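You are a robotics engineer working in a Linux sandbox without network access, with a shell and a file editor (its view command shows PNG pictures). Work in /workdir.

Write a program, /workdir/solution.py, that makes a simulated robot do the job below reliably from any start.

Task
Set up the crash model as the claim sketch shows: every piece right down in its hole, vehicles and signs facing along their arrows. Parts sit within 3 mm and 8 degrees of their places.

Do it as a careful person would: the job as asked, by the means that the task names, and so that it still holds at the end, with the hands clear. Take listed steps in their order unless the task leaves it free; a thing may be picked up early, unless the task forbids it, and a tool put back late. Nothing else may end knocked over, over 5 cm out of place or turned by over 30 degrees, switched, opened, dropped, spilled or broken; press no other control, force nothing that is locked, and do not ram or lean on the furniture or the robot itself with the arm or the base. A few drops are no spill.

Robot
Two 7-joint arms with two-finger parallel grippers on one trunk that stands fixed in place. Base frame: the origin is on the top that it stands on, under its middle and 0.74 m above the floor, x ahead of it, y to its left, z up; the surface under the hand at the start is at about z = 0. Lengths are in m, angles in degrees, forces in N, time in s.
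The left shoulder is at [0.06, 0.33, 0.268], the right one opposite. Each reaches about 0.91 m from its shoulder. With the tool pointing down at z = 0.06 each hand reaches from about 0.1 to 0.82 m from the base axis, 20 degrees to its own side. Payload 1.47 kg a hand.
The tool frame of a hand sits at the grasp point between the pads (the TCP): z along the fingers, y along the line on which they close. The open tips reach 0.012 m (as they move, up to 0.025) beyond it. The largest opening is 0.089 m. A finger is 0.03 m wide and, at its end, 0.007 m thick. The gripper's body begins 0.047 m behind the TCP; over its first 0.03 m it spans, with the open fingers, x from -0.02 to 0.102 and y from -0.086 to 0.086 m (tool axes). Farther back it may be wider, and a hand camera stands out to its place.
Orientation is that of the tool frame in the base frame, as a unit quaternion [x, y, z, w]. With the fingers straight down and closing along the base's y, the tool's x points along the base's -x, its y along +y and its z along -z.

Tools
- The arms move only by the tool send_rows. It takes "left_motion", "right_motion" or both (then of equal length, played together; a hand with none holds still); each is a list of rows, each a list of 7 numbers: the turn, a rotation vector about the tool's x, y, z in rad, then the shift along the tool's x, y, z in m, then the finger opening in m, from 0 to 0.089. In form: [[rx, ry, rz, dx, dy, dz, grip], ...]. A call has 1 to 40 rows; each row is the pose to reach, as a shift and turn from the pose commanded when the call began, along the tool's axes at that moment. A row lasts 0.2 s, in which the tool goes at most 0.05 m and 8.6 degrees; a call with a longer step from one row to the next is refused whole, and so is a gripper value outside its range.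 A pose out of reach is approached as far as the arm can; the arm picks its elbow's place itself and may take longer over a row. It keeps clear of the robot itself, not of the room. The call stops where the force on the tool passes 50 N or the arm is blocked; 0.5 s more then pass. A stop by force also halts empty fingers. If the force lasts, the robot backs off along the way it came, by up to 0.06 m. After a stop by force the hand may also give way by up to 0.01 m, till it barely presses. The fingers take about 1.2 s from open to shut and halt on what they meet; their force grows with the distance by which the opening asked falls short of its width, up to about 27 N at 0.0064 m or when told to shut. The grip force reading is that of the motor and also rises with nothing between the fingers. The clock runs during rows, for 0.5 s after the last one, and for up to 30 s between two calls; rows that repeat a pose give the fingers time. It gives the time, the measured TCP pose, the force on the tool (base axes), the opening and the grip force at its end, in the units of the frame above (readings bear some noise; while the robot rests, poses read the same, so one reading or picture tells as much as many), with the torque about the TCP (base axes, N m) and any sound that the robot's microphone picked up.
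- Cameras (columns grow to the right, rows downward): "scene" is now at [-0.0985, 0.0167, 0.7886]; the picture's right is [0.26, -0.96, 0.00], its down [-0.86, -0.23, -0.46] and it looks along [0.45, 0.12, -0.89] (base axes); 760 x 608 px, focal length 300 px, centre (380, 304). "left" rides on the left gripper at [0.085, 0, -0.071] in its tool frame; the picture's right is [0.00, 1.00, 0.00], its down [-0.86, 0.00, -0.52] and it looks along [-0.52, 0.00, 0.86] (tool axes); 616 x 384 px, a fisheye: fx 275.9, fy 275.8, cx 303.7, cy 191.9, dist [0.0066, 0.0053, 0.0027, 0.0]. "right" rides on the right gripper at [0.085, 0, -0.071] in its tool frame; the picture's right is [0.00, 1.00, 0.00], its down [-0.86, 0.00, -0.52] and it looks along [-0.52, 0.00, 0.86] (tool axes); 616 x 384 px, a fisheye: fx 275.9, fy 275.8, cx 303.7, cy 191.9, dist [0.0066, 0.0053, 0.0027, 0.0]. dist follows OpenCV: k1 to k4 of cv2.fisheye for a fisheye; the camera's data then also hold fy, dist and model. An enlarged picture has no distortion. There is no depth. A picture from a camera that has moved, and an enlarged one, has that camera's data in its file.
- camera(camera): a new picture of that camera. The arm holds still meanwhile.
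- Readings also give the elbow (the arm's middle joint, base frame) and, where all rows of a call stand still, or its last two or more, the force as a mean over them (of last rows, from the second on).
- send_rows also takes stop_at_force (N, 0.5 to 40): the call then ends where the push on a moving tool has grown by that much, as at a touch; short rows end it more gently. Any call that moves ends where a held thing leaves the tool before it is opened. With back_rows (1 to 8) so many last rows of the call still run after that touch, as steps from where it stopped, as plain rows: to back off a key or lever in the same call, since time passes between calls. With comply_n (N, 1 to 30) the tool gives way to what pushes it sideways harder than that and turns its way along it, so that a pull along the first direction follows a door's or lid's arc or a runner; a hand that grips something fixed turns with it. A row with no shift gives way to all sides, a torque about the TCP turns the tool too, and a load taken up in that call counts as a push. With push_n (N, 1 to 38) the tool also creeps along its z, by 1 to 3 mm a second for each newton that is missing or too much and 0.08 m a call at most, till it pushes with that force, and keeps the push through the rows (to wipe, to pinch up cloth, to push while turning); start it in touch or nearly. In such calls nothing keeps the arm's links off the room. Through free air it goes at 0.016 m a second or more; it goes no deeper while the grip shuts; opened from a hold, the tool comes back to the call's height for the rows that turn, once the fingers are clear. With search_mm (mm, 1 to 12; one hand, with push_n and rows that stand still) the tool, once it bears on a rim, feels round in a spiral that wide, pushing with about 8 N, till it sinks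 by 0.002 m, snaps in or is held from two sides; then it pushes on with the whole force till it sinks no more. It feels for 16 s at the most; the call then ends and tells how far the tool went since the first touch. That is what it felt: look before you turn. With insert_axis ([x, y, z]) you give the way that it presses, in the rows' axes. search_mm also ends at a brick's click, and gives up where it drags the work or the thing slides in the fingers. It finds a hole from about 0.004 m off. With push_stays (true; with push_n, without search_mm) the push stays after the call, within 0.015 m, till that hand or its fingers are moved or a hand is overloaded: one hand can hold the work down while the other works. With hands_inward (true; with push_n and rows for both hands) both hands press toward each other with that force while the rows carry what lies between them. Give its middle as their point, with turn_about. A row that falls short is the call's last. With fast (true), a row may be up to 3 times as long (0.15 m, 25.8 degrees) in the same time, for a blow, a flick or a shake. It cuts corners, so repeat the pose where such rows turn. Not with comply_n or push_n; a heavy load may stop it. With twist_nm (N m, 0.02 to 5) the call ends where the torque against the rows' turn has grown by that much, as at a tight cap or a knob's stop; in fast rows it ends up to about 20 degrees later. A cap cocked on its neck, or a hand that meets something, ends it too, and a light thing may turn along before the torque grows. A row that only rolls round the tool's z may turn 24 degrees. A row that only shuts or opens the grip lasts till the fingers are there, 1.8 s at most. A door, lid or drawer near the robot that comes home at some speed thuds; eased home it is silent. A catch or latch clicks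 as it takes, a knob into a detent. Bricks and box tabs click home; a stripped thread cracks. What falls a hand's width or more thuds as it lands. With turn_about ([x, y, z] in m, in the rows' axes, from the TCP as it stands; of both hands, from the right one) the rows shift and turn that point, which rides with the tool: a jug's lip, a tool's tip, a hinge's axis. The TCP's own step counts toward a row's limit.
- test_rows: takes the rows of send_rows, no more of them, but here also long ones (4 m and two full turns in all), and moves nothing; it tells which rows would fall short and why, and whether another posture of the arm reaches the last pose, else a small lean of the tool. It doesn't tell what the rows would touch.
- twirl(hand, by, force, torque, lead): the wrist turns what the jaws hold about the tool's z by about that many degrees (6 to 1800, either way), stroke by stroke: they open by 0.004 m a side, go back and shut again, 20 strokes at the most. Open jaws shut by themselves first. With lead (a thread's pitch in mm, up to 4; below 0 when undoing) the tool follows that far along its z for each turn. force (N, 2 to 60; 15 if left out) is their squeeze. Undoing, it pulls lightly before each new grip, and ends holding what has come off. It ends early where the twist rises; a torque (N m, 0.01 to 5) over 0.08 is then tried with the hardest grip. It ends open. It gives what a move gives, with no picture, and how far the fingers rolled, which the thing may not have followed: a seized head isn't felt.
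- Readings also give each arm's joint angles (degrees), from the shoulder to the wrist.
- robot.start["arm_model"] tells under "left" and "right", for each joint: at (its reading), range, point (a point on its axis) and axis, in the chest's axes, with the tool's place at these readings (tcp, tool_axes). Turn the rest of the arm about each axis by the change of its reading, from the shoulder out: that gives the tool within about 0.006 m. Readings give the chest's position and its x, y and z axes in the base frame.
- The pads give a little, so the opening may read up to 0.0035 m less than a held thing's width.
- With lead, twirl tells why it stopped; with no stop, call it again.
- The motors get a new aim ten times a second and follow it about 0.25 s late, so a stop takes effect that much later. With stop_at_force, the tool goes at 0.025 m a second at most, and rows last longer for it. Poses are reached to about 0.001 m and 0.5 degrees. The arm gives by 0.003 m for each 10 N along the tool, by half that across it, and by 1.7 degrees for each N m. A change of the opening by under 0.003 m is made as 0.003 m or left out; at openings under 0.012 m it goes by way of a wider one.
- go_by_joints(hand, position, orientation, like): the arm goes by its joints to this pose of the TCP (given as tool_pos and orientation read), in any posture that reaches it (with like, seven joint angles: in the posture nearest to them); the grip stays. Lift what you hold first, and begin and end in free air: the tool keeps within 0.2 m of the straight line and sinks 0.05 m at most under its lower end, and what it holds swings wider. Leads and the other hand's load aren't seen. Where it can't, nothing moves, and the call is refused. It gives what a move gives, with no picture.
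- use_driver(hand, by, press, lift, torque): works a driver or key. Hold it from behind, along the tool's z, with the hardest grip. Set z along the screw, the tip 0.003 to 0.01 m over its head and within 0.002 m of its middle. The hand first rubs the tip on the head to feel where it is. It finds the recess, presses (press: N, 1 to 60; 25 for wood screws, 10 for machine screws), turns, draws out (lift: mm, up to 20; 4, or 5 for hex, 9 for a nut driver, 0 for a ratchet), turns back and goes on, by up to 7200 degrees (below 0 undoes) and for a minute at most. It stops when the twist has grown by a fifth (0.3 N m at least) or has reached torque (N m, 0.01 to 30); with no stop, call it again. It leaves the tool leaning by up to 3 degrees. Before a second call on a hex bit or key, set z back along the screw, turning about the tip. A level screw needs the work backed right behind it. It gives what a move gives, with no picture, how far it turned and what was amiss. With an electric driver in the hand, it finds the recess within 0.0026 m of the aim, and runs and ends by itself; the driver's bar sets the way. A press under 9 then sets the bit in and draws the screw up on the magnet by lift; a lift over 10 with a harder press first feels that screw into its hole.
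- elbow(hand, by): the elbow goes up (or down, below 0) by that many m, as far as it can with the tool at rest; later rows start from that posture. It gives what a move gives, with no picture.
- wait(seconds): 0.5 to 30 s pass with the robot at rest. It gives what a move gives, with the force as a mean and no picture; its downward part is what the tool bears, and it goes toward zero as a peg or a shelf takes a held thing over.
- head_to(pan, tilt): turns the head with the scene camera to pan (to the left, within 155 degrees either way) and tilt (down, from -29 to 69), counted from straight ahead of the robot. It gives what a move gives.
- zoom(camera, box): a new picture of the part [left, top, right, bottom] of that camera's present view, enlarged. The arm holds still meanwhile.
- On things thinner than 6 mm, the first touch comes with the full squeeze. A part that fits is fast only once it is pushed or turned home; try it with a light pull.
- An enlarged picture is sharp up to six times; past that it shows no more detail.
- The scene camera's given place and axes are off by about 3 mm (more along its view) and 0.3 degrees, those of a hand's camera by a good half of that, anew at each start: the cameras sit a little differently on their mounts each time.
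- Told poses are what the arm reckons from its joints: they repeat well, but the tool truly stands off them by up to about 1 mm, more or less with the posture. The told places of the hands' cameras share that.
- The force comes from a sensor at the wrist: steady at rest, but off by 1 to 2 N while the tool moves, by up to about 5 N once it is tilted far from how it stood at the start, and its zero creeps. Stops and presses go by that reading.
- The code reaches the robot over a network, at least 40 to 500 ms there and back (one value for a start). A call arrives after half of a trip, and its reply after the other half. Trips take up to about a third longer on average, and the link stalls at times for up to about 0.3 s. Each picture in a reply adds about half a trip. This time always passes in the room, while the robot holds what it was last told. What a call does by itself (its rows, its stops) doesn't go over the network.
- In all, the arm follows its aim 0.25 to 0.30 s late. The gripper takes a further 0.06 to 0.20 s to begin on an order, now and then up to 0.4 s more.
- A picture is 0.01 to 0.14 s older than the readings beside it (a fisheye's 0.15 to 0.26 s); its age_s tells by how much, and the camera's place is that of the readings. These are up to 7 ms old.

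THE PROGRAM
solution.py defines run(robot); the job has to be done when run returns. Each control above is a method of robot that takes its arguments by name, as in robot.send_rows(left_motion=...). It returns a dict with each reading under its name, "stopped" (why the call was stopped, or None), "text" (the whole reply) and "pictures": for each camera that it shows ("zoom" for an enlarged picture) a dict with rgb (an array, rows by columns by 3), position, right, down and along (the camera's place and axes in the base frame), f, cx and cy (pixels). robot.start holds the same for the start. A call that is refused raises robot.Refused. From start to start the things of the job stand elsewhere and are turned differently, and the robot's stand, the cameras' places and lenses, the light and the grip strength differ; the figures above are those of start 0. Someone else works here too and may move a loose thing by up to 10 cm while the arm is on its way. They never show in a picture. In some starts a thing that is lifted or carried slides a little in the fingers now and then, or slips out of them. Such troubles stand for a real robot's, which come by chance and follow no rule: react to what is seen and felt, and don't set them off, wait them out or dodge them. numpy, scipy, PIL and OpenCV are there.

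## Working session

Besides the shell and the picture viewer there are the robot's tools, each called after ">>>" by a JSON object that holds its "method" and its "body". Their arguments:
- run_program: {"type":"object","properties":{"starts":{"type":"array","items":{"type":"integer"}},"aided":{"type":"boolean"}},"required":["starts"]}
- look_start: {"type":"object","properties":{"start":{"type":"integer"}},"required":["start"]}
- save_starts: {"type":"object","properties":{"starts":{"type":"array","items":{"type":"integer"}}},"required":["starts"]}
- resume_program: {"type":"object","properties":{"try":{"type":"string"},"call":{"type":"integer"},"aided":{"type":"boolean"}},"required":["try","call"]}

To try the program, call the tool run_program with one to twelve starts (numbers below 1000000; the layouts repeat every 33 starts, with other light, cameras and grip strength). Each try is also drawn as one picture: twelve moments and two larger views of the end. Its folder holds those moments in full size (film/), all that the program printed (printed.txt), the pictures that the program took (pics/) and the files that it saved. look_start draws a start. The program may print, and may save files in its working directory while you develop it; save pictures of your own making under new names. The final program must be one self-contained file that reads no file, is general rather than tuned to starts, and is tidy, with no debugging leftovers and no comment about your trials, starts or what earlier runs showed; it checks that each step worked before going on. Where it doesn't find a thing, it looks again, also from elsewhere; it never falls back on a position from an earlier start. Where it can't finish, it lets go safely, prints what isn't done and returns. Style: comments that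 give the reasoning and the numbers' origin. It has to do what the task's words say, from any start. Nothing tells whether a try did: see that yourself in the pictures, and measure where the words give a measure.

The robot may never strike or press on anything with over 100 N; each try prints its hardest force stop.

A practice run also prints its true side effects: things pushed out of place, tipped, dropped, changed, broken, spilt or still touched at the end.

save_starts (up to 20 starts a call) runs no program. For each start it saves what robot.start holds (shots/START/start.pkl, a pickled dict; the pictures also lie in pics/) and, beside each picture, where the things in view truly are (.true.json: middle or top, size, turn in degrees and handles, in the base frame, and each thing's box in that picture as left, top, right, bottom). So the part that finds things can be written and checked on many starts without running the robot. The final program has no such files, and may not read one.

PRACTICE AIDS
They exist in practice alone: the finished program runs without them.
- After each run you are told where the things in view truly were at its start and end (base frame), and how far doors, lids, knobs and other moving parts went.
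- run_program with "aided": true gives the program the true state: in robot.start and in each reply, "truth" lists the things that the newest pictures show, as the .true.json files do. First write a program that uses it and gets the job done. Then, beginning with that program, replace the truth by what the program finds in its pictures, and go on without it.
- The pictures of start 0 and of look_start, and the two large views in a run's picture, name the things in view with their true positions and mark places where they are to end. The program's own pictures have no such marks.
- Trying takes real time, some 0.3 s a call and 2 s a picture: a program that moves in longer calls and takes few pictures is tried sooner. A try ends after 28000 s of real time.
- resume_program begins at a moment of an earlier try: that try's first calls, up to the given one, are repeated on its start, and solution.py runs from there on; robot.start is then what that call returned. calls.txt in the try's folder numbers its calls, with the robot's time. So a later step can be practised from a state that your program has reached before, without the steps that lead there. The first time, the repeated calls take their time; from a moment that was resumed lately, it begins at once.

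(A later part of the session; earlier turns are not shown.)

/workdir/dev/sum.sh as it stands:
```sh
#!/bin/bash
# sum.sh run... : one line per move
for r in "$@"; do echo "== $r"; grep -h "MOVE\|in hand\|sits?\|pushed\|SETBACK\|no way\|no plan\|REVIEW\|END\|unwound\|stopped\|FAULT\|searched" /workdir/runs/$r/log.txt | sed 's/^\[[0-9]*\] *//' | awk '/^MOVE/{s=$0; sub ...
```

>>> {"method": "run_program", "body": {"starts": [4,5,0,25,28,30,26], "aided": true}}

```text
start 4: the program ran to its end; ended at 1587 s after 1158 calls; force stops 0; side effects: none; picture: runs/020_start4/film.png
truly, at the start (base frame, m): model pickup middle [0.323, -0.349, 0.019], turned 37.0 degrees; model car middle [0.167, 0.309, 0.016], turned 40.0 degrees; model bus middle [0.188, 0.496, 0.014], turned 165.0 degrees; model van middle [0.185, -0.334, 0.021], turned -71.0 degrees; model barrel middle [0.379, 0.552, 0.016], turned -63.0 degrees; model barrel middle [0.074, -0.19, 0.016], turned -165.0 degrees; model hydrant middle [0.083, 0.096, 0.018], turned 149.0 degrees; impact marker middle [0.256, -0.247, 0.04], turned -96.0 degrees; stop sign middle [0.321, -0.196, 0.046], turned -96.0 degrees; stop sign middle [0.339, 0.311, 0.046], turned -90.0 degrees; speed limit sign middle [0.339, 0.421, 0.046], turned -90.0 degrees; school sign middle [0.444, -0.195, 0.039], turned -94.0 degrees; model street lamp middle [0.375, -0.257, 0.05], turned -96.0 degrees; model tree middle [0.104, -0.024, 0.035], turned 154.0 degrees; model tree middle [0.3, 0.464, 0.035], turned 159.0 degrees; leaflet middle [0.568, 0.268, 0.133], turned -90.0 degrees
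truly, at the end (base frame, m): model pickup middle [0.27, 0.037, 0.029], turned 15.0 degrees; model car middle [0.156, 0.332, 0.016], turned -112.0 degrees; model bus middle [0.388, 0.092, 0.033], turned -180.0 degrees; model van middle [0.322, -0.055, 0.031], turned 91.0 degrees; model barrel middle [0.195, 0.048, 0.027], turned -180.0 degrees; model barrel middle [0.278, 0.18, 0.027], turned 180.0 degrees; model hydrant middle [0.23, 0.136, 0.029], turned 179.0 degrees; impact marker middle [0.332, 0.058, 0.042], turned 180.0 degrees; stop sign middle [0.23, -0.002, 0.048], turned -90.0 degrees; stop sign middle [0.37, 0.136, 0.048], turned 90.0 degrees; speed limit sign middle [0.23, 0.22, 0.048], turned 180.0 degrees; school sign middle [0.37, -0.08, 0.05], turned 0.0 degrees; model street lamp middle [0.37, -0.002, 0.052], turned -179.0 degrees; model tree middle [0.195, -0.055, 0.046], turned 2.0 degrees; model tree middle [0.405, 0.18, 0.046], turned -176.0 degrees; lollipop middle [0.451, -0.76, 0.167], turned 0.0 degrees
Not in place: car

start 5: the program ran to its end; ended at 887 s after 551 calls; force stops 0; side effects: none; picture: runs/020_start5/film.png
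truly, at the start (base frame, m): model pickup middle [0.185, -0.104, 0.018], turned -125.0 degrees; model car middle [0.134, 0.451, 0.016], turned -178.0 degrees; model bus middle [0.178, 0.558, 0.014], turned 83.0 degrees; model van middle [0.342, -0.249, 0.019], turned 21.0 degrees; model barrel middle [0.359, 0.427, 0.016], turned 142.0 degrees; model barrel middle [0.285, -0.204, 0.016], turned -75.0 degrees; model hydrant middle [0.49, 0.43, 0.018], turned 60.0 degrees; impact marker middle [0.342, -0.076, 0.04], turned -91.0 degrees; stop sign middle [0.403, -0.021, 0.046], turned -91.0 degrees; stop sign middle [0.375, 0.477, 0.046], turned -90.0 degrees; speed limit sign middle [0.375, 0.587, 0.046], turned -90.0 degrees; school sign middle [0.446, -0.25, 0.039], turned -98.0 degrees; model street lamp middle [0.462, -0.077, 0.05], turned -91.0 degrees; model tree middle [0.073, 0.113, 0.035], turned 51.0 degrees; model tree middle [0.384, 0.692, 0.035], turned 77.0 degrees; crossroads board middle [0.35, 0.22, 0.01], turned -90.0 degrees
truly, at the end (base frame, m): model pickup middle [0.32, 0.187, 0.029], turned 15.0 degrees; model car middle [0.328, 0.26, 0.027], turned -90.0 degrees; model bus middle [0.438, 0.242, 0.033], turned -180.0 degrees; model van middle [0.372, 0.095, 0.031], turned 90.0 degrees; model barrel middle [0.245, 0.198, 0.027], turned 179.0 degrees; model barrel middle [0.328, 0.33, 0.027], turned -90.0 degrees; model hydrant middle [0.28, 0.286, 0.029], turned 0.0 degrees; impact marker middle [0.382, 0.208, 0.042], turned -1.0 degrees; stop sign middle [0.42, 0.286, 0.048], turned 89.0 degrees; stop sign middle [0.28, 0.148, 0.048], turned -91.0 degrees; speed limit sign middle [0.28, 0.37, 0.048], turned -180.0 degrees; school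 sign middle [0.42, 0.07, 0.05], turned -1.0 degrees; model street lamp middle [0.42, 0.148, 0.052], turned 0.0 degrees; model tree middle [0.245, 0.095, 0.046], turned 1.0 degrees; model tree middle [0.455, 0.33, 0.046], turned 180.0 degrees; candy bowl middle [0.5, -0.64, 0.183], turned 0.0 degrees
The model is set up.

start 0: the program ran to its end; ended at 1097 s after 706 calls; force stops 0; side effects: none; picture: runs/020_start0/film.png
truly, at the start (base frame, m): model pickup middle [0.224, -0.329, 0.018], turned -170.0 degrees; model car middle [0.082, 0.164, 0.016], turned -158.0 degrees; model bus middle [0.453, 0.381, 0.023], turned 13.0 degrees; model van middle [0.353, -0.333, 0.019], turned -89.0 degrees; model barrel middle [0.161, 0.576, 0.016], turned -118.0 degrees; model barrel middle [0.176, -0.159, 0.016], turned -60.0 degrees; impact marker middle [0.315, -0.2, 0.04], turned -90.0 degrees; stop sign middle [0.375, -0.143, 0.046], turned -90.0 degrees; stop sign middle [0.345, 0.361, 0.046], turned -97.0 degrees; speed limit sign middle [0.358, 0.471, 0.046], turned -97.0 degrees; school sign middle [0.484, -0.238, 0.039], turned -153.0 degrees; model street lamp middle [0.435, -0.198, 0.05], turned -90.0 degrees; model tree middle [0.431, -0.338, 0.035], turned -89.0 degrees; model tree middle [0.46, 0.336, 0.035], turned 63.0 degrees; model piece holder middle [0.34, -0.195, 0.009], turned -90.0 degrees; claim sketch middle [0.621, -0.105, 0.133], turned -90.0 degrees
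truly, at the end (base frame, m): model pickup middle [0.32, 0.087, 0.029], turned 15.0 degrees; model car middle [0.328, 0.16, 0.027], turned -90.0 degrees; model bus middle [0.438, 0.142, 0.033], turned 180.0 degrees; model van middle [0.372, -0.005, 0.031], turned 90.0 degrees; model barrel middle [0.328, 0.23, 0.027], turned 180.0 degrees; model barrel middle [0.245, 0.098, 0.027], turned -92.0 degrees; model hydrant middle [0.28, 0.186, 0.029], turned 90.0 degrees; impact marker middle [0.382, 0.108, 0.042], turned -180.0 degrees; stop sign middle [0.28, 0.048, 0.048], turned -89.0 degrees; stop sign middle [0.42, 0.186, 0.048], turned 90.0 degrees; speed limit sign middle [0.28, 0.27, 0.048], turned -180.0 degrees; school sign middle [0.42, -0.03, 0.05], turned 0.0 degrees; model street lamp middle [0.42, 0.048, 0.052], turned -180.0 degrees; model tree middle [0.245, -0.005, 0.046], turned 2.0 degrees; model tree middle [0.455, 0.23, 0.046], turned 179.0 degrees; candy bowl middle [0.5, -0.74, 0.183], turned 0.0 degrees
The model is set up.

start 25: the program ran to its end; ended at 885 s after 584 calls; force stops 0; side effects: none; picture: runs/020_start25/film.png
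truly, at the start (base frame, m): model pickup middle [0.43, -0.442, 0.018], turned -97.0 degrees; model car middle [0.255, 0.305, 0.025], turned -90.0 degrees; model bus middle [0.161, 0.205, 0.022], turned -97.0 degrees; model van middle [0.252, -0.318, 0.029], turned -87.0 degrees; model barrel middle [0.181, 0.457, 0.016], turned -148.0 degrees; model barrel middle [0.162, -0.259, 0.016], turned -101.0 degrees; model hydrant middle [0.302, 0.45, 0.018], turned 35.0 degrees; impact marker middle [0.31, -0.29, 0.04], turned -87.0 degrees; stop sign middle [0.368, -0.23, 0.046], turned -87.0 degrees; stop sign middle [0.375, 0.277, 0.046], turned -90.0 degrees; speed limit sign middle [0.375, 0.387, 0.046], turned -90.0 degrees; school sign middle [0.293, -0.472, 0.039], turned 82.0 degrees; model street lamp middle [0.43, -0.282, 0.05], turned -87.0 degrees; model tree middle [0.017, -0.245, 0.013], turned 94.0 degrees; model tree middle [0.482, 0.342, 0.035], turned 98.0 degrees; leaflet middle [0.621, 0.192, 0.133], turned -89.0 degrees
truly, at the end (base frame, m): model pickup middle [0.32, -0.013, 0.029], turned 15.0 degrees; model car middle [0.328, 0.06, 0.027], turned -92.0 degrees; model bus middle [0.438, 0.042, 0.033], turned -180.0 degrees; model van middle [0.372, -0.105, 0.031], turned 90.0 degrees; model barrel middle [0.328, 0.13, 0.027], turned 180.0 degrees; model barrel middle [0.245, -0.002, 0.027], turned 180.0 degrees; model hydrant middle [0.28, 0.086, 0.029], turned -176.0 degrees; impact marker middle [0.382, 0.008, 0.042], turned -90.0 degrees; stop sign middle [0.28, -0.052, 0.048], turned -90.0 degrees; stop sign middle [0.42, 0.086, 0.048], turned 90.0 degrees; speed limit sign middle [0.28, 0.17, 0.048], turned 180.0 degrees; school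 sign middle [0.42, -0.13, 0.05], turned 0.0 degrees; model street lamp middle [0.42, -0.052, 0.052], turned 90.0 degrees; model tree middle [0.455, 0.13, 0.046], turned 90.0 degrees; model tree middle [0.245, -0.105, 0.046], turned -88.0 degrees; lollipop middle [0.501, -0.81, 0.167], turned 0.0 degrees
The model is set up.

start 28: the program ran to its end; ended at 1221 s after 840 calls; force stops 0; side effects: none; picture: runs/020_start28/film.png
truly, at the start (base frame, m): model pickup middle [0.348, -0.402, 0.018], turned 28.0 degrees; model car middle [0.169, 0.357, 0.016], turned 103.0 degrees; model bus middle [0.174, 0.529, 0.022], turned 30.0 degrees; model van middle [0.068, -0.104, 0.019], turned -178.0 degrees; model barrel middle [0.298, 0.272, 0.009], turned 28.0 degrees; model barrel middle [0.118, -0.014, 0.016], turned 167.0 degrees; model hydrant middle [0.502, 0.547, 0.018], turned 17.0 degrees; impact marker middle [0.315, -0.25, 0.04], turned -90.0 degrees; stop sign middle [0.375, -0.193, 0.046], turned -90.0 degrees; stop sign middle [0.38, 0.314, 0.046], turned -95.0 degrees; speed limit sign middle [0.389, 0.424, 0.046], turned -95.0 degrees; school sign middle [0.495, -0.259, 0.039], turned -166.0 degrees; model street lamp middle [0.435, -0.248, 0.05], turned -90.0 degrees; model tree middle [0.442, -0.503, 0.013], turned -122.0 degrees; model tree middle [0.48, 0.35, 0.035], turned 18.0 degrees; claim sketch middle [0.624, -0.155, 0.133], turned -90.0 degrees
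truly, at the end (base frame, m): model pickup middle [0.32, 0.037, 0.029], turned 15.0 degrees; model car middle [0.328, 0.11, 0.027], turned -90.0 degrees; model bus middle [0.438, 0.092, 0.033], turned 180.0 degrees; model van middle [0.372, -0.055, 0.031], turned 90.0 degrees; model barrel middle [0.245, 0.048, 0.027], turned 91.0 degrees; model barrel middle [0.328, 0.18, 0.027], turned 180.0 degrees; model hydrant middle [0.28, 0.136, 0.029], turned -90.0 degrees; impact marker middle [0.382, 0.058, 0.042], turned -180.0 degrees; stop sign middle [0.42, 0.136, 0.048], turned 90.0 degrees; stop sign middle [0.28, -0.002, 0.048], turned -91.0 degrees; speed limit sign middle [0.28, 0.22, 0.048], turned -179.0 degrees; school sign middle [0.42, -0.08, 0.05], turned 0.0 degrees; model street lamp middle [0.42, -0.002, 0.052], turned -90.0 degrees; model tree middle [0.245, -0.055, 0.046], turned 90.0 degrees; model tree middle [0.455, 0.18, 0.046], turned -89.0 degrees; lollipop middle [0.501, -0.76, 0.167], turned 0.0 degrees
The model is set up.

start 30: the program ran to its end; ended at 2998 s after 4434 calls; force stops 3, the hardest at 50 N; side effects: none; picture: runs/020_start30/film.png
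truly, at the start (base frame, m): model pickup middle [0.124, -0.233, 0.018], turned -54.0 degrees; model car middle [0.142, 0.276, 0.016], turned 84.0 degrees; model bus middle [0.165, 0.436, 0.014], turned -152.0 degrees; model van middle [0.455, -0.423, 0.014], turned -13.0 degrees; model barrel middle [0.48, 0.316, 0.016], turned 92.0 degrees; model barrel middle [0.37, -0.463, 0.016], turned 2.0 degrees; model hydrant middle [0.489, 0.402, 0.018], turned 10.0 degrees; impact marker middle [0.315, -0.3, 0.04], turned -90.0 degrees; stop sign middle [0.375, -0.243, 0.046], turned -90.0 degrees; stop sign middle [0.375, 0.277, 0.046], turned -90.0 degrees; speed limit sign middle [0.375, 0.387, 0.046], turned -90.0 degrees; school sign middle [0.335, -0.412, 0.039], turned -144.0 degrees; model street lamp middle [0.435, -0.298, 0.05], turned -90.0 degrees; model tree middle [0.483, -0.287, 0.035], turned 87.0 degrees; model tree middle [0.356, 0.494, 0.035], turned -108.0 degrees; claim sketch middle [0.623, -0.227, 0.133], turned -89.0 degrees
truly, at the end (base frame, m): model pickup middle [0.124, -0.233, 0.018], turned -54.0 degrees; model car middle [0.389, 0.131, 0.034], turned -94.0 degrees; model bus middle [0.165, 0.436, 0.014], turned -152.0 degrees; model van middle [0.455, -0.423, 0.014], turned -13.0 degrees; model barrel middle [0.48, 0.316, 0.016], turned 92.0 degrees; model barrel middle [0.37, -0.463, 0.016], turned 2.0 degrees; model hydrant middle [0.489, 0.402, 0.018], turned 10.0 degrees; impact marker middle [0.315, -0.3, 0.04], turned -90.0 degrees; stop sign middle [0.375, -0.243, 0.046], turned -90.0 degrees; stop sign middle [0.375, 0.277, 0.046], turned -90.0 degrees; speed limit sign middle [0.375, 0.387, 0.046], turned -90.0 degrees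; school sign middle [0.335, -0.412, 0.039], turned -144.0 degrees; model street lamp middle [0.435, -0.298, 0.05], turned -90.0 degrees; model tree middle [0.483, -0.287, 0.035], turned 87.0 degrees; model tree middle [0.356, 0.494, 0.035], turned -108.0 degrees; crossroads board middle [0.35, 0.02, 0.01], turned -90.0 degrees
Not in place: car, pickup, van, bus, marker, hydrant, barrel, barrel, stop sign, stop sign, speed sign, school sign, tree, tree, lamp

start 26: the program ran to its end; ended at 1055 s after 668 calls; force stops 0; side effects: none; picture: runs/020_start26/film.png
truly, at the start (base frame, m): model pickup middle [0.136, 0.037, 0.018], turned 99.0 degrees; model car middle [0.177, 0.444, 0.016], turned 95.0 degrees; model bus middle [0.083, 0.223, 0.022], turned 140.0 degrees; model van middle [0.07, -0.105, 0.019], turned -46.0 degrees; model barrel middle [0.15, 0.278, 0.016], turned -68.0 degrees; model barrel middle [0.482, -0.096, 0.016], turned -143.0 degrees; model hydrant middle [0.492, 0.406, 0.018], turned 37.0 degrees; impact marker middle [0.308, -0.24, 0.04], turned -91.0 degrees; stop sign middle [0.369, -0.185, 0.046], turned -91.0 degrees; stop sign middle [0.375, 0.377, 0.046], turned -90.0 degrees; speed limit sign middle [0.375, 0.487, 0.046], turned -90.0 degrees; school sign middle [0.389, -0.376, 0.005], turned 180.0 degrees; model street lamp middle [0.428, -0.241, 0.05], turned -91.0 degrees; model tree middle [0.496, -0.153, 0.035], turned 92.0 degrees; model tree middle [0.312, 0.578, 0.035], turned -133.0 degrees; claim sketch middle [0.628, -0.105, 0.133], turned -89.0 degrees
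truly, at the end (base frame, m): model pickup middle [0.32, 0.087, 0.029], turned 15.0 degrees; model car middle [0.328, 0.16, 0.027], turned -90.0 degrees; model bus middle [0.438, 0.142, 0.033], turned -180.0 degrees; model van middle [0.372, -0.005, 0.031], turned 90.0 degrees; model barrel middle [0.328, 0.23, 0.027], turned 1.0 degrees; model barrel middle [0.245, 0.098, 0.027], turned 90.0 degrees; model hydrant middle [0.28, 0.186, 0.029], turned -91.0 degrees; impact marker middle [0.382, 0.108, 0.042], turned -88.0 degrees; stop sign middle [0.28, 0.048, 0.048], turned -91.0 degrees; stop sign middle [0.42, 0.186, 0.048], turned 90.0 degrees; speed limit sign middle [0.28, 0.27, 0.048], turned 180.0 degrees; school sign middle [0.42, -0.03, 0.05], turned 2.0 degrees; model street lamp middle [0.42, 0.048, 0.052], turned 179.0 degrees; model tree middle [0.455, 0.23, 0.046], turned 0.0 degrees; model tree middle [0.245, -0.005, 0.046], turned -87.0 degrees; candy bowl middle [0.5, -0.74, 0.183], turned 0.0 degrees
The model is set up.
```

```bash
cd /workdir && ls runs/020_start30 | head; head -150 runs/020_start30/log.txt | cut -c1-210
```

```text
calls.txt
film
film.png
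log.txt
pics
printed.txt
solution.py
v001.pkl
v002.pkl
v003.pkl
[1]   posture off [ 50.  -5. -41.  -0. -10.   1.   9.] links 100 mm
[1]   posture off [ 44.  -4. -36.  -0.  -8.   1.   7.] links 100 mm
[1]   picture 1 scene t=20
[2] board (array([348.32,  18.9 ,  18.66]), 'yaw -90.2 share 0.88')
[2] sketch (array([ 523.76, -229.43,    0.91]), 'yaw -89.4 share 0.84')
[3] leaflet (array([532.6 , 243.75,   3.  ]), 'yaw -91.9 share 0.83')
[3] holder (array([ 336.96, -295.25,   16.92]), 'yaw -90.2 share 0.86')
[4] holder (array([339.3 , 332.82,  17.81]), 'yaw -90.3 share 0.76')
[4]   posture off [-6.  0.  6. -0.  1.  0. -0.] links 100 mm
[4]   picture 2 left t=29
[4] pads left [-0.08 -0.72 -0.62] shares 0.76 0.93 [349.71  20.46  20.  ]
[4]   posture off [ 49.  -5. -40.  -0.  -9.   1.   8.] links 100 mm
[4]   posture off [-19.   0.  19.  -0.   1.   0.  -1.] links 100 mm
[4]   bearings right [-1.44  0.11 -0.52] 0.4 deg
[4]   picture 3 right t=40
[5] pads right [0.77 0.91 2.86] shares 0.77 0.92 [349.73  19.61  20.  ]
[5]   posture off [ 44.  -5. -35.   0.  -8.   0.   7.] links 100 mm
[5]   bearings right [-1.4 -0.2  0. ] 0.4 deg
[5]   picture 4 scene t=46
[6] read car (-40, -22, 0) 0 match 0.87 lead 6404
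[6] read pickup (33, -30, 15) 1 match 0.92 lead 6247
[6] read van (125, 22, 0) 2 match 0.83 lead 6350
[6] read bus (-22, 88, 0) 3 match 0.88 lead 4842
[6] read marker (12, 32, 0) 0 match 0.82 lead 0
[6] read hydrant (-66, -70, 0) 0 match 0.91 lead 0
[6] read barrel (22, -105, 0) 1 match 0.73 lead 0
[6] read barrel (-110, -22, 0) 0 match 0.79 lead 0
[6] read stop sign (-66, 70, 0) 1 match 0.82 lead 5790
[6] read stop sign (72, -70, 0) 3 match 0.82 lead 6572
[6] read speed sign (-150, -70, 0) 2 match 0.74 lead 6960
[6] read school sign (150, 70, 0) 0 match 0.85 lead 5869
[6] read tree (-110, 105, 0) 0 match 1.00 lead 0
[6] read tree (125, -105, 0) 2 match 1.00 lead 0
[6] read lamp (72, 70, 0) 1 match 0.89 lead 0
[6]   picture 5 scene t=46
[6]   still there? board 0.88 [ 0.02 -0.08 -0.05]
[6]   still there? holder 0.82 [ 0.1  -0.21 -0.03]
[6]   still there? holder 0.79 [0.63 0.39 0.02]
[6]   still there? sketch 0.80 [ 1.97 -0.78  0.24]
[6]   still there? leaflet 0.66 [2.97 1.04 0.2 ]
[6]   picture 6 scene t=46
[6]   picture 7 scene t=46
[6]   picture 8 scene t=46
[6]   picture 9 scene t=46
[6]   picture 10 scene t=46
[6]   picture 11 scene t=46
[6]   picture 12 scene t=46
[6]   picture 13 scene t=46
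[6]   picture 14 scene t=46
[7]   picture 15 scene t=46
[7]   picture 16 scene t=46
[7]   picture 17 scene t=46
[20]   found van scene 0.89 [ 452. -423.   14.] up -0.09
[20]   found pickup scene 0.88 [ 124. -233.   18.] up 1.00
[20]   found tree scene 0.95 [358. 494.  34.] up 1.00
[20]   found tree scene 0.95 [ 481. -287.   34.] up 1.00
[20]   found car scene 0.83 [143. 277.  16.] up 1.00
[51]   found school sign scene 0.83 [ 333. -412.   39.] up 1.00
[51]   found marker scene 0.95 [ 314. -300.   40.] up 1.00
[51]   found stop sign scene 0.87 [ 373. -243.   46.] up 1.00
[51]   found stop sign scene 0.89 [376. 276.  46.] up 1.00
[51]   found speed sign scene 0.91 [377. 386.  46.] up 1.00
[51]   found lamp scene 0.95 [ 433. -298.   49.] up 1.00
[51]   found barrel scene 0.87 [480. 315.  16.] up 1.00
[51]   found barrel scene 0.82 [ 367. -462.   16.] up 1.00
[51]   found hydrant scene 0.91 [490. 401.  17.] up 1.00
[52]   posture off [ 73. -18. -39.  -3. -42.  13.  52.] links 100 mm
[52]   bearings left [ 0.95  0.08 -0.83] 0.4 deg
[52]   picture 18 left t=86
[53]   found bus left 0.57 [163. 445.  22.] up 1.00
[53]   posture off [ 55.  -4. -53.   0. -11.   0.   9.] links 100 mm
[53]   bearings left [-1.88  2.28 -0.17] 0.4 deg
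[53]   picture 19 left t=92
[53]     refit holder share 0.95 [ 0.01 -0.06 -0.13] [-0.59 -0.01  0.15]
[54]   examined tree as tree 0.81 [355.7 493.8  34.3] moved 2.2 up 1.00 gap 0.2 plain
[54]     rival 0.37
[54]     trued 0.81 -> 0.81 [-0.06 -0.03 -0.05]
[54]   posture off [ 43.  -9. -41.  -1. -23.   6.  22.] links 92 mm
[54]   bearings left [ 1.37 -0.68  0.51] 0.2 deg
[54]   picture 20 left t=97
[54]     refit holder share 0.95 [-0.93  0.32  0.05] [ 0.26 -0.1  -0.01]
[58]   examined bus as bus 0.91 [165.7 436.5  14.2] moved 12.1 up -0.08 gap 0.3 plain
[58]     rival 0.37
[58]   posture off [ 25.   1. -26.   0.   4.   0.  -3.] links 100 mm
[58]   picture 21 left t=106
[58]     refit holder share 0.66 [-2.47  1.67 -0.03] [ 0.03  0.64 -0.79]
[58]   examined hydrant as hydrant 0.95 [488.1 401.9  17.7] moved 1.8 up 1.00 gap 0.1 plain
[58]     rival 0.20
[58]     trued 0.95 -> 0.94 [ 0.01 -0.    0.09]
[58]   picture 22 left t=106
[58]     refit board share 1.00 [-2.81 -4.09  0.07] [ 0.09  0.04 -0.12]
[58]     refit holder share 0.80 [ 1.25 -0.88  0.11] [ 0.1  -0.24  0.67]
[58]   examined barrel as barrel 0.91 [478.6 315.   16.1] moved 1.9 up 1.00 gap 0.0 plain
[58]     rival 0.12
[58]     trued 0.91 -> 0.90 [-0.01 -0.04 -0.22]
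[58]   picture 23 left t=106
[59]     refit board share 0.91 [-0.8   2.19  0.25] [-0.27  0.28 -0.15]
[59]     refit holder share 0.91 [ 0.21 -0.31  0.03] [ 0.08 -0.27  0.23]
[62]   examined stop sign as stop sign 0.89 [373.2 276.2  46.3] moved 2.9 up 1.00 gap 0.1 plain
[62]     rival 0.56
[62]     trued 0.89 -> 0.88 [ 0.   -0.05 -0.05]
[62]   posture off [ 19.  -1. -18.  -0. -14.   0.  12.] links 83 mm
[62]   picture 24 left t=116
[62]     refit holder share 0.82 [ 0.02 -0.28 -0.05] [ 0.02 -0.   -0.21]
[66]   examined speed sign as speed sign 0.92 [374.  385.9  46.1] moved 2.6 up 1.00 gap 0.0 plain
[66]     rival 0.20
[66]     trued 0.92 -> 0.92 [-0.02 -0.01 -0.  ]
[66]   posture off [-45.  35.  34.   5.  29. -29. -37.] links 36 mm
[66]   bearings left [-0.97  0.57  0.77] 0.1 deg
[66]   picture 25 left t=129
[67]   examined car as car 0.91 [143.3 276.3  16.2] moved 0.3 up 1.00 gap 0.1 plain
[67]     rival 0.30
[67]     trued 0.91 -> 0.90 [ 0.13 -0.15  0.14]
[67]   posture off [ 69. -12. -51.  -1. -17.   3.  15.] links 100 mm
[67]   posture off [-4. -0.  4. -0.  2.  0. -2.] links 54 mm
[67]   bearings left [ 2.2 -0.2 -1.5] 0.2 deg
[67]   bearings right [-0.31  0.87  2.01] 0.4 deg
[67]   picture 26 right t=140
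[68]   examined pickup as pickup 0.77 [ 125.2 -233.8   18.1] moved 1.8 up 1.00 gap 0.2 plain
[68]     rival 0.12
[69]     trued 0.77 -> 0.76 [ 0.03 -0.1  -0.14]
[69]   posture off [ 33.  -7. -30.  -2. -22.   7.  19.] links 98 mm
[69]   bearings right [ 0.59  1.66 -0.36] 0.3 deg
[69]   picture 27 right t=147
[69]     refit holder share 0.98 [ 1.9  -0.93  0.23] [-0.45  0.02 -0.18]
[69]   examined marker as marker 0.98 [ 315.2 -300.5   40.4] moved 1.7 up 1.00 gap 0.2 plain
[69]     rival 0.29
[69]     trued 0.98 -> 0.98 [-0.06  0.05  0.18]
[69]   picture 28 right t=147
[69]     refit holder share 0.90 [ 0.84 -0.13 -0.15] [ 0.14 -0.07  0.21]
[73]   examined stop sign as stop sign 0.91 [ 375.3 -243.4   46.6] moved 1.9 up 1.00 gap 0.3 plain
[73]     rival 0.10
[73]     trued 0.91 -> 0.90 [-0.01 -0.04 -0.22]
[73]   picture 29 right t=147
[73]     refit holder share 0.98 [ 0.07 -0.07 -0.07] [0.24 0.05 0.17]
[73]   examined tree as tree 0.86 [ 484.7 -287.6   34.7] moved 3.5 up 1.00 gap 0.5 plain
[73]     rival 0.33
[73]     trued 0.86 -> 0.71 [ 0.56 -0.29 -0.42]
[74]   picture 30 right t=147
[74]     refit holder share 0.95 [-0.78  0.08  0.29] [-0.02 -0.3  -0.02]
[74]   examined lamp as lamp 0.97 [ 436.  -298.9   49.7] moved 3.2 up 1.00 gap -0.1 plain
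[74]     rival 0.00
[74]     trued 0.97 -> 0.97 [-0.13  0.07  0.12]
[74]   posture off [ 38.  -8. -35.  -2. -26.   8.  23.] links 90 mm
[74]   picture 31 right t=158
[74]     refit holder share 0.98 [-0.11  0.13 -0.15] [ 0.14 -0.07  0.15]
[75]   examined van as van 0.89 [ 455.5 -424.1   14.3] moved 3.7 up -0.09 gap 0.3 plain
[75]     rival 0.56
[75]   picture 32 right t=158
[75]     refit holder share 1.00 [ 0.27 -0.19 -0.27] [ 0.11  0.38 -0.22]
```

```bash
cd /workdir && bash dev/sum.sh 020_start4 | cut -c1-420
```

```text
== 020_start4
 [no plan for car]
pickup up 0.93 right w24 lean -15/-20 cost 3.9 -> OWN t=258: 0.83 0.79 0.86 L-0.6 C0.89
car up 0.93 right w57 lean -30/-30 cost 10.6 -> ROUGH t=304: [no way] [stopped: send_rows stopped in row 1 (right hand): the held thing left ] [SETBACK Setback("the car didn't come between the pads") ]
car up 0.93 right w60 lean -30/-30 cost 13.9 -> ROUGH t=402: [searched: 0.17 -> 0.21] 0.17 [stopped: go_by_joints stopped (right hand): the arm was blocked (arm n] [unwound [ 34.  78.  60.  68. -11.  66. -99.]] [no way] [stopped: go_by_joints stopped (right hand): the arm was blocked (arm n] [unwound [ 34.  78.  60.  68. -11.  66. -99.]] [no way] [stopped: go_by_joints stopped (right hand): the arm was blocked (arm n
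car up 0.93 left w24 lean -39/-38 cost 8.2 -> flat [0.4 0.  0.9] t=617: [SETBACK Setback("the car didn't come between the pads") ]
car up 0.93 left w24 lean -39/-38 cost 5.8 -> flat [0.4 0.  0.9] t=636: [no way] [searched: 0.32 -> 0.77] 0.77 [SETBACK Setback('there is no place for the car') ]
car up -1.00 right w8 lean 60/-30 cost 13.5 -> flat [ 0. -1.  0.] t=707: [no way] [SETBACK Setback("the car didn't come between the pads") ]
car up -1.00 left w8 lean 60/-30 cost 10.9 -> flat [ 0. -1.  0.] t=727: [unwound [ 119. -104.  -75.  129.  -25.  140.  -94.]] [no way] [SETBACK Setback('there is no grip on the car') ]
car up -1.00 left w72 lean 50/50 cost 19.5 -> ROUGH t=740: [no way] [SETBACK Setback('there is no grip on the car') ]
van up 0.93 right w72 lean 40/40 cost 11.8 -> OWN t=740: 0.91 0.72 0.79 L-0.1 C0.88
bus up -0.09 left w43 lean 50/-40 cost 7.0 -> flat [1. 0. 0.] t=804: 0.79 [searched: 0.42 -> 0.82] 0.82 0.85 [stopped: send_rows stopped in row 6 (left hand): the force on the tool]
bus up 0.00 left w24 lean -30/60 cost 5.7 -> OWN t=855: 0.82 [searched: 0.56 -> 0.84] 0.84 0.87 0.88 L2.1 C0.86
marker up 1.00 left w14 lean -20/-20 cost 3.1 -> OWN t=902: 0.93 0.78 0.88 L-0.1 C0.98
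hydrant up 1.00 right w15 lean -15/-15 cost 4.3 -> OWN t=946: 0.91 0.83 0.89 L0.7 C0.85
barrel up 1.00 left w15 lean -15/-15 cost 3.8 -> OWN t=993: 0.92 0.88 0.88 L-0.8 C0.90
barrel up 1.00 left w15 lean -30/-30 cost 4.3 -> OWN t=1042: 0.90 0.88 0.90 L-0.9 C0.87
stop sign up 1.00 left w5 lean -10/-10 cost 2.2 -> OWN t=1081: [SETBACK Setback('the stop sign has to be seen from another side') ]
stop sign up 1.00 right w5 lean -10/-10 cost 2.4 -> OWN t=1110: 0.89 0.86 0.88 L0.2 C0.88
stop sign up 1.00 right w5 lean -10/-10 cost 2.5 -> OWN t=1147: [SETBACK Setback('the stop sign has to be seen from another side') ]
stop sign up 1.00 right w5 lean -10/-10 cost 3.4 -> OWN t=1176: [SETBACK Setback('the stop sign has to be seen from another side') ]
stop sign up 1.00 left w5 lean -20/-20 cost 3.6 -> OWN t=1210: 0.85 0.81 0.80 L0.2 C0.88
speed sign up 1.00 left w5 lean -30/-30 cost 3.2 -> OWN t=1256: 0.83 [searched: 0.61 -> 0.88] 0.88 0.87 L-0.3 C0.88
school sign up 1.00 left w5 lean -10/-10 cost 2.2 -> OWN t=1297: 0.84 0.74 0.74 L-1.5 C0.73
tree up 1.00 left w32 lean -10/-10 cost 3.6 -> OWN t=1344: 0.87 0.83 0.82 L0.5 C0.90
tree up 1.00 left w32 lean -20/-20 cost 3.6 -> OWN t=1389: 0.93 0.90 0.89 L7.9 L0.7 C0.92
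lamp up 1.00 left w13 lean -10/-10 cost 3.4 -> OWN t=1437: 0.94 0.87 0.89 L-0.6 C0.94 [REVIEW t=1476] C0.85
car up -1.00 right w8 lean 60/60 cost 8.7 -> flat [-0.  0. -1.] t=1491: [SETBACK Setback("the car didn't come between the pads") ]
car up -1.00 right w8 lean 60/60 cost 5.9 -> flat [-0.  0. -1.] t=1516: [unwound [  54.   47.    5.   69.   56.   85. -116.]] [no way] [no way] [SETBACK Setback('there is no grip on the car') ]
car up -1.00 left w72 lean 50/50 cost 18.8 -> ROUGH t=1540: [no way] [SETBACK Setback('there is no grip on the car') ] [REVIEW t=1540] C0.82 [REVIEW t=1556] C0.85 [REVIEW t=1569] C0.85 [END ['car'] 1587.4]
```

```bash
cd /workdir && bash dev/sum.sh 020_start30 | cut -c1-330 | head -24; grep -n "MOVE" runs/020_start30/log.txt | head -3
```

```text
== 020_start30

car up 1.00 right w68 lean 60/60 cost 12.9 -> hole t=165: [unwound [-10. -32.  -2. 143.  -5.  69. -99.]] [no way] [searched: 0.13 -> 0.49] 0.13 [searched: 0.37 -> 0.51] 0.37 [searched: 0.33 -> 0.44] 0.33 [stopped: send_rows stopped in row 1 (left hand): the force on the tool] L17.1 [searched: 0.34 -> 0.47] 0.34 [stopped: send_ro
pickup up 1.00 left w74 lean -30/-30 cost 8.5 -> OWN t=264: [unwound [   6.   66.   74.  168. -112.  150.  170.]] [no way] [no way] [no way] [no way] [no way] [no way] [no way] [no way] [SETBACK Setback('there is no grip on the pickup') ]
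pickup up 1.00 right w74 lean 50/50 cost 13.6 -> OWN t=272: [no way] [no way] [no way] [no way] [no way] [no way] [no way] [no way] [SETBACK Setback('there is no grip on the pickup') ]
pickup up 1.00 right w74 lean 50/50 cost 13.1 -> OWN t=272: [no way] [no way] [no way] [no way] [no way] [no way] [no way] [no way] [SETBACK Setback('there is no grip on the pickup') ]
pickup up 1.00 right w74 lean 50/50 cost 14.1 -> OWN t=272: [no way] [no way] [no way] [no way] [no way] [no way] [no way] [no way] [SETBACK Setback('there is no grip on the pickup') ]
pickup up 1.00 right w74 lean 50/50 cost 14.2 -> OWN t=272: [no way] [no way] [no way] [no way] [no way] [no way] [no way] [no way] [SETBACK Setback('there is no grip on the pickup') ]
pickup up 1.00 right w74 lean 50/50 cost 13.1 -> OWN t=272: [no way] [no way] [no way] [no way] [no way] [no way] [no way] [no way] [SETBACK Setback('there is no grip on the pickup') ]
pickup up 1.00 right w74 lean 50/50 cost 14.4 -> OWN t=272: [no way] [no way] [no way] [no way] [no way] [no way] [no way] [no way] [SETBACK Setback('there is no grip on the pickup') ]
pickup up 1.00 right w74 lean 50/50 cost 13.8 -> OWN t=272: [no way] [no way] [no way] [no way] [no way] [no way] [no way] [no way] [SETBACK Setback('there is no grip on the pickup') ]
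pickup up 1.00 right w74 lean 50/50 cost 13.3 -> OWN t=272: [no way] [no way] [no way] [no way] [no way] [no way] [no way] [no way] [SETBACK Setback('there is no grip on the pickup') ]
pickup up 1.00 right w74 lean 50/50 cost 14.6 -> OWN t=272: [no way] [no way] [no way] [no way] [no way] [no way] [no way] [no way] [SETBACK Setback('there is no grip on the pickup') ]
pickup up 1.00 right w74 lean 50/50 cost 13.4 -> OWN t=272: [no way] [no way] [no way] [no way] [no way] [no way] [no way] [no way] [SETBACK Setback('there is no grip on the pickup') ]
pickup up 1.00 right w74 lean 50/50 cost 13.6 -> OWN t=272: [no way] [no way] [no way] [no way] [no way] [no way] [no way] [no way] [SETBACK Setback('there is no grip on the pickup') ]
van up -0.09 right w27 lean 40/-50 cost 10.1 -> flat [1. 0. 0.] t=272: [no way] [no way] [no way] [no way] [no way] [no way] [no way] [no way] [SETBACK Setback('there is no grip on the van') ]
van up -0.09 right w27 lean 40/-50 cost 10.6 -> flat [1. 0. 0.] t=272: [no way] [no way] [no way] [no way] [no way] [no way] [no way] [no way] [SETBACK Setback('there is no grip on the van') ]
van up -0.09 right w27 lean 40/-50 cost 10.7 -> flat [1. 0. 0.] t=272: [no way] [no way] [no way] [no way] [no way] [no way] [no way] [no way] [SETBACK Setback('there is no grip on the van') ]
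van up -0.09 right w27 lean 40/-50 cost 10.3 -> flat [1. 0. 0.] t=272: [no way] [no way] [no way] [no way] [no way] [no way] [no way] [no way] [SETBACK Setback('there is no grip on the van') ]
van up -0.09 right w27 lean 40/-50 cost 11.6 -> flat [1. 0. 0.] t=272: [no way] [no way] [no way] [no way] [no way] [no way] [no way] [no way] [SETBACK Setback('there is no grip on the van') ]
van up -0.09 right w27 lean 40/-50 cost 10.5 -> flat [1. 0. 0.] t=272: [no way] [no way] [no way] [no way] [no way] [no way] [no way] [no way] [SETBACK Setback('there is no grip on the van') ]
van up -0.09 right w27 lean 40/-50 cost 10.6 -> flat [1. 0. 0.] t=272: [no way] [no way] [no way] [no way] [no way] [no way] [no way] [no way] [SETBACK Setback('there is no grip on the van') ]
van up -0.09 right w27 lean 40/-50 cost 11.6 -> flat [1. 0. 0.] t=272: [no way] [no way] [no way] [no way] [no way] [no way] [no way] [no way] [SETBACK Setback('there is no grip on the van') ]
van up -0.09 right w27 lean 40/-50 cost 10.2 -> flat [1. 0. 0.] t=272: [no way] [no way] [no way] [no way] [no way] [no way] [no way] [no way] [SETBACK Setback('there is no grip on the van') ]
159:[82] MOVE car up 1.00 right w68 tip [ 0.  2. 16.] lean 60/60 cost 12.9 -> hole t=165
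233:[90] MOVE pickup up 1.00 left w74 tip [ 0. -6.  8.] lean -30/-30 cost 8.5 -> OWN t=264
283:[93] MOVE pickup up 1.00 right w74 tip [  0. -12.  12.] lean 50/50 cost 13.6 -> OWN t=272
```

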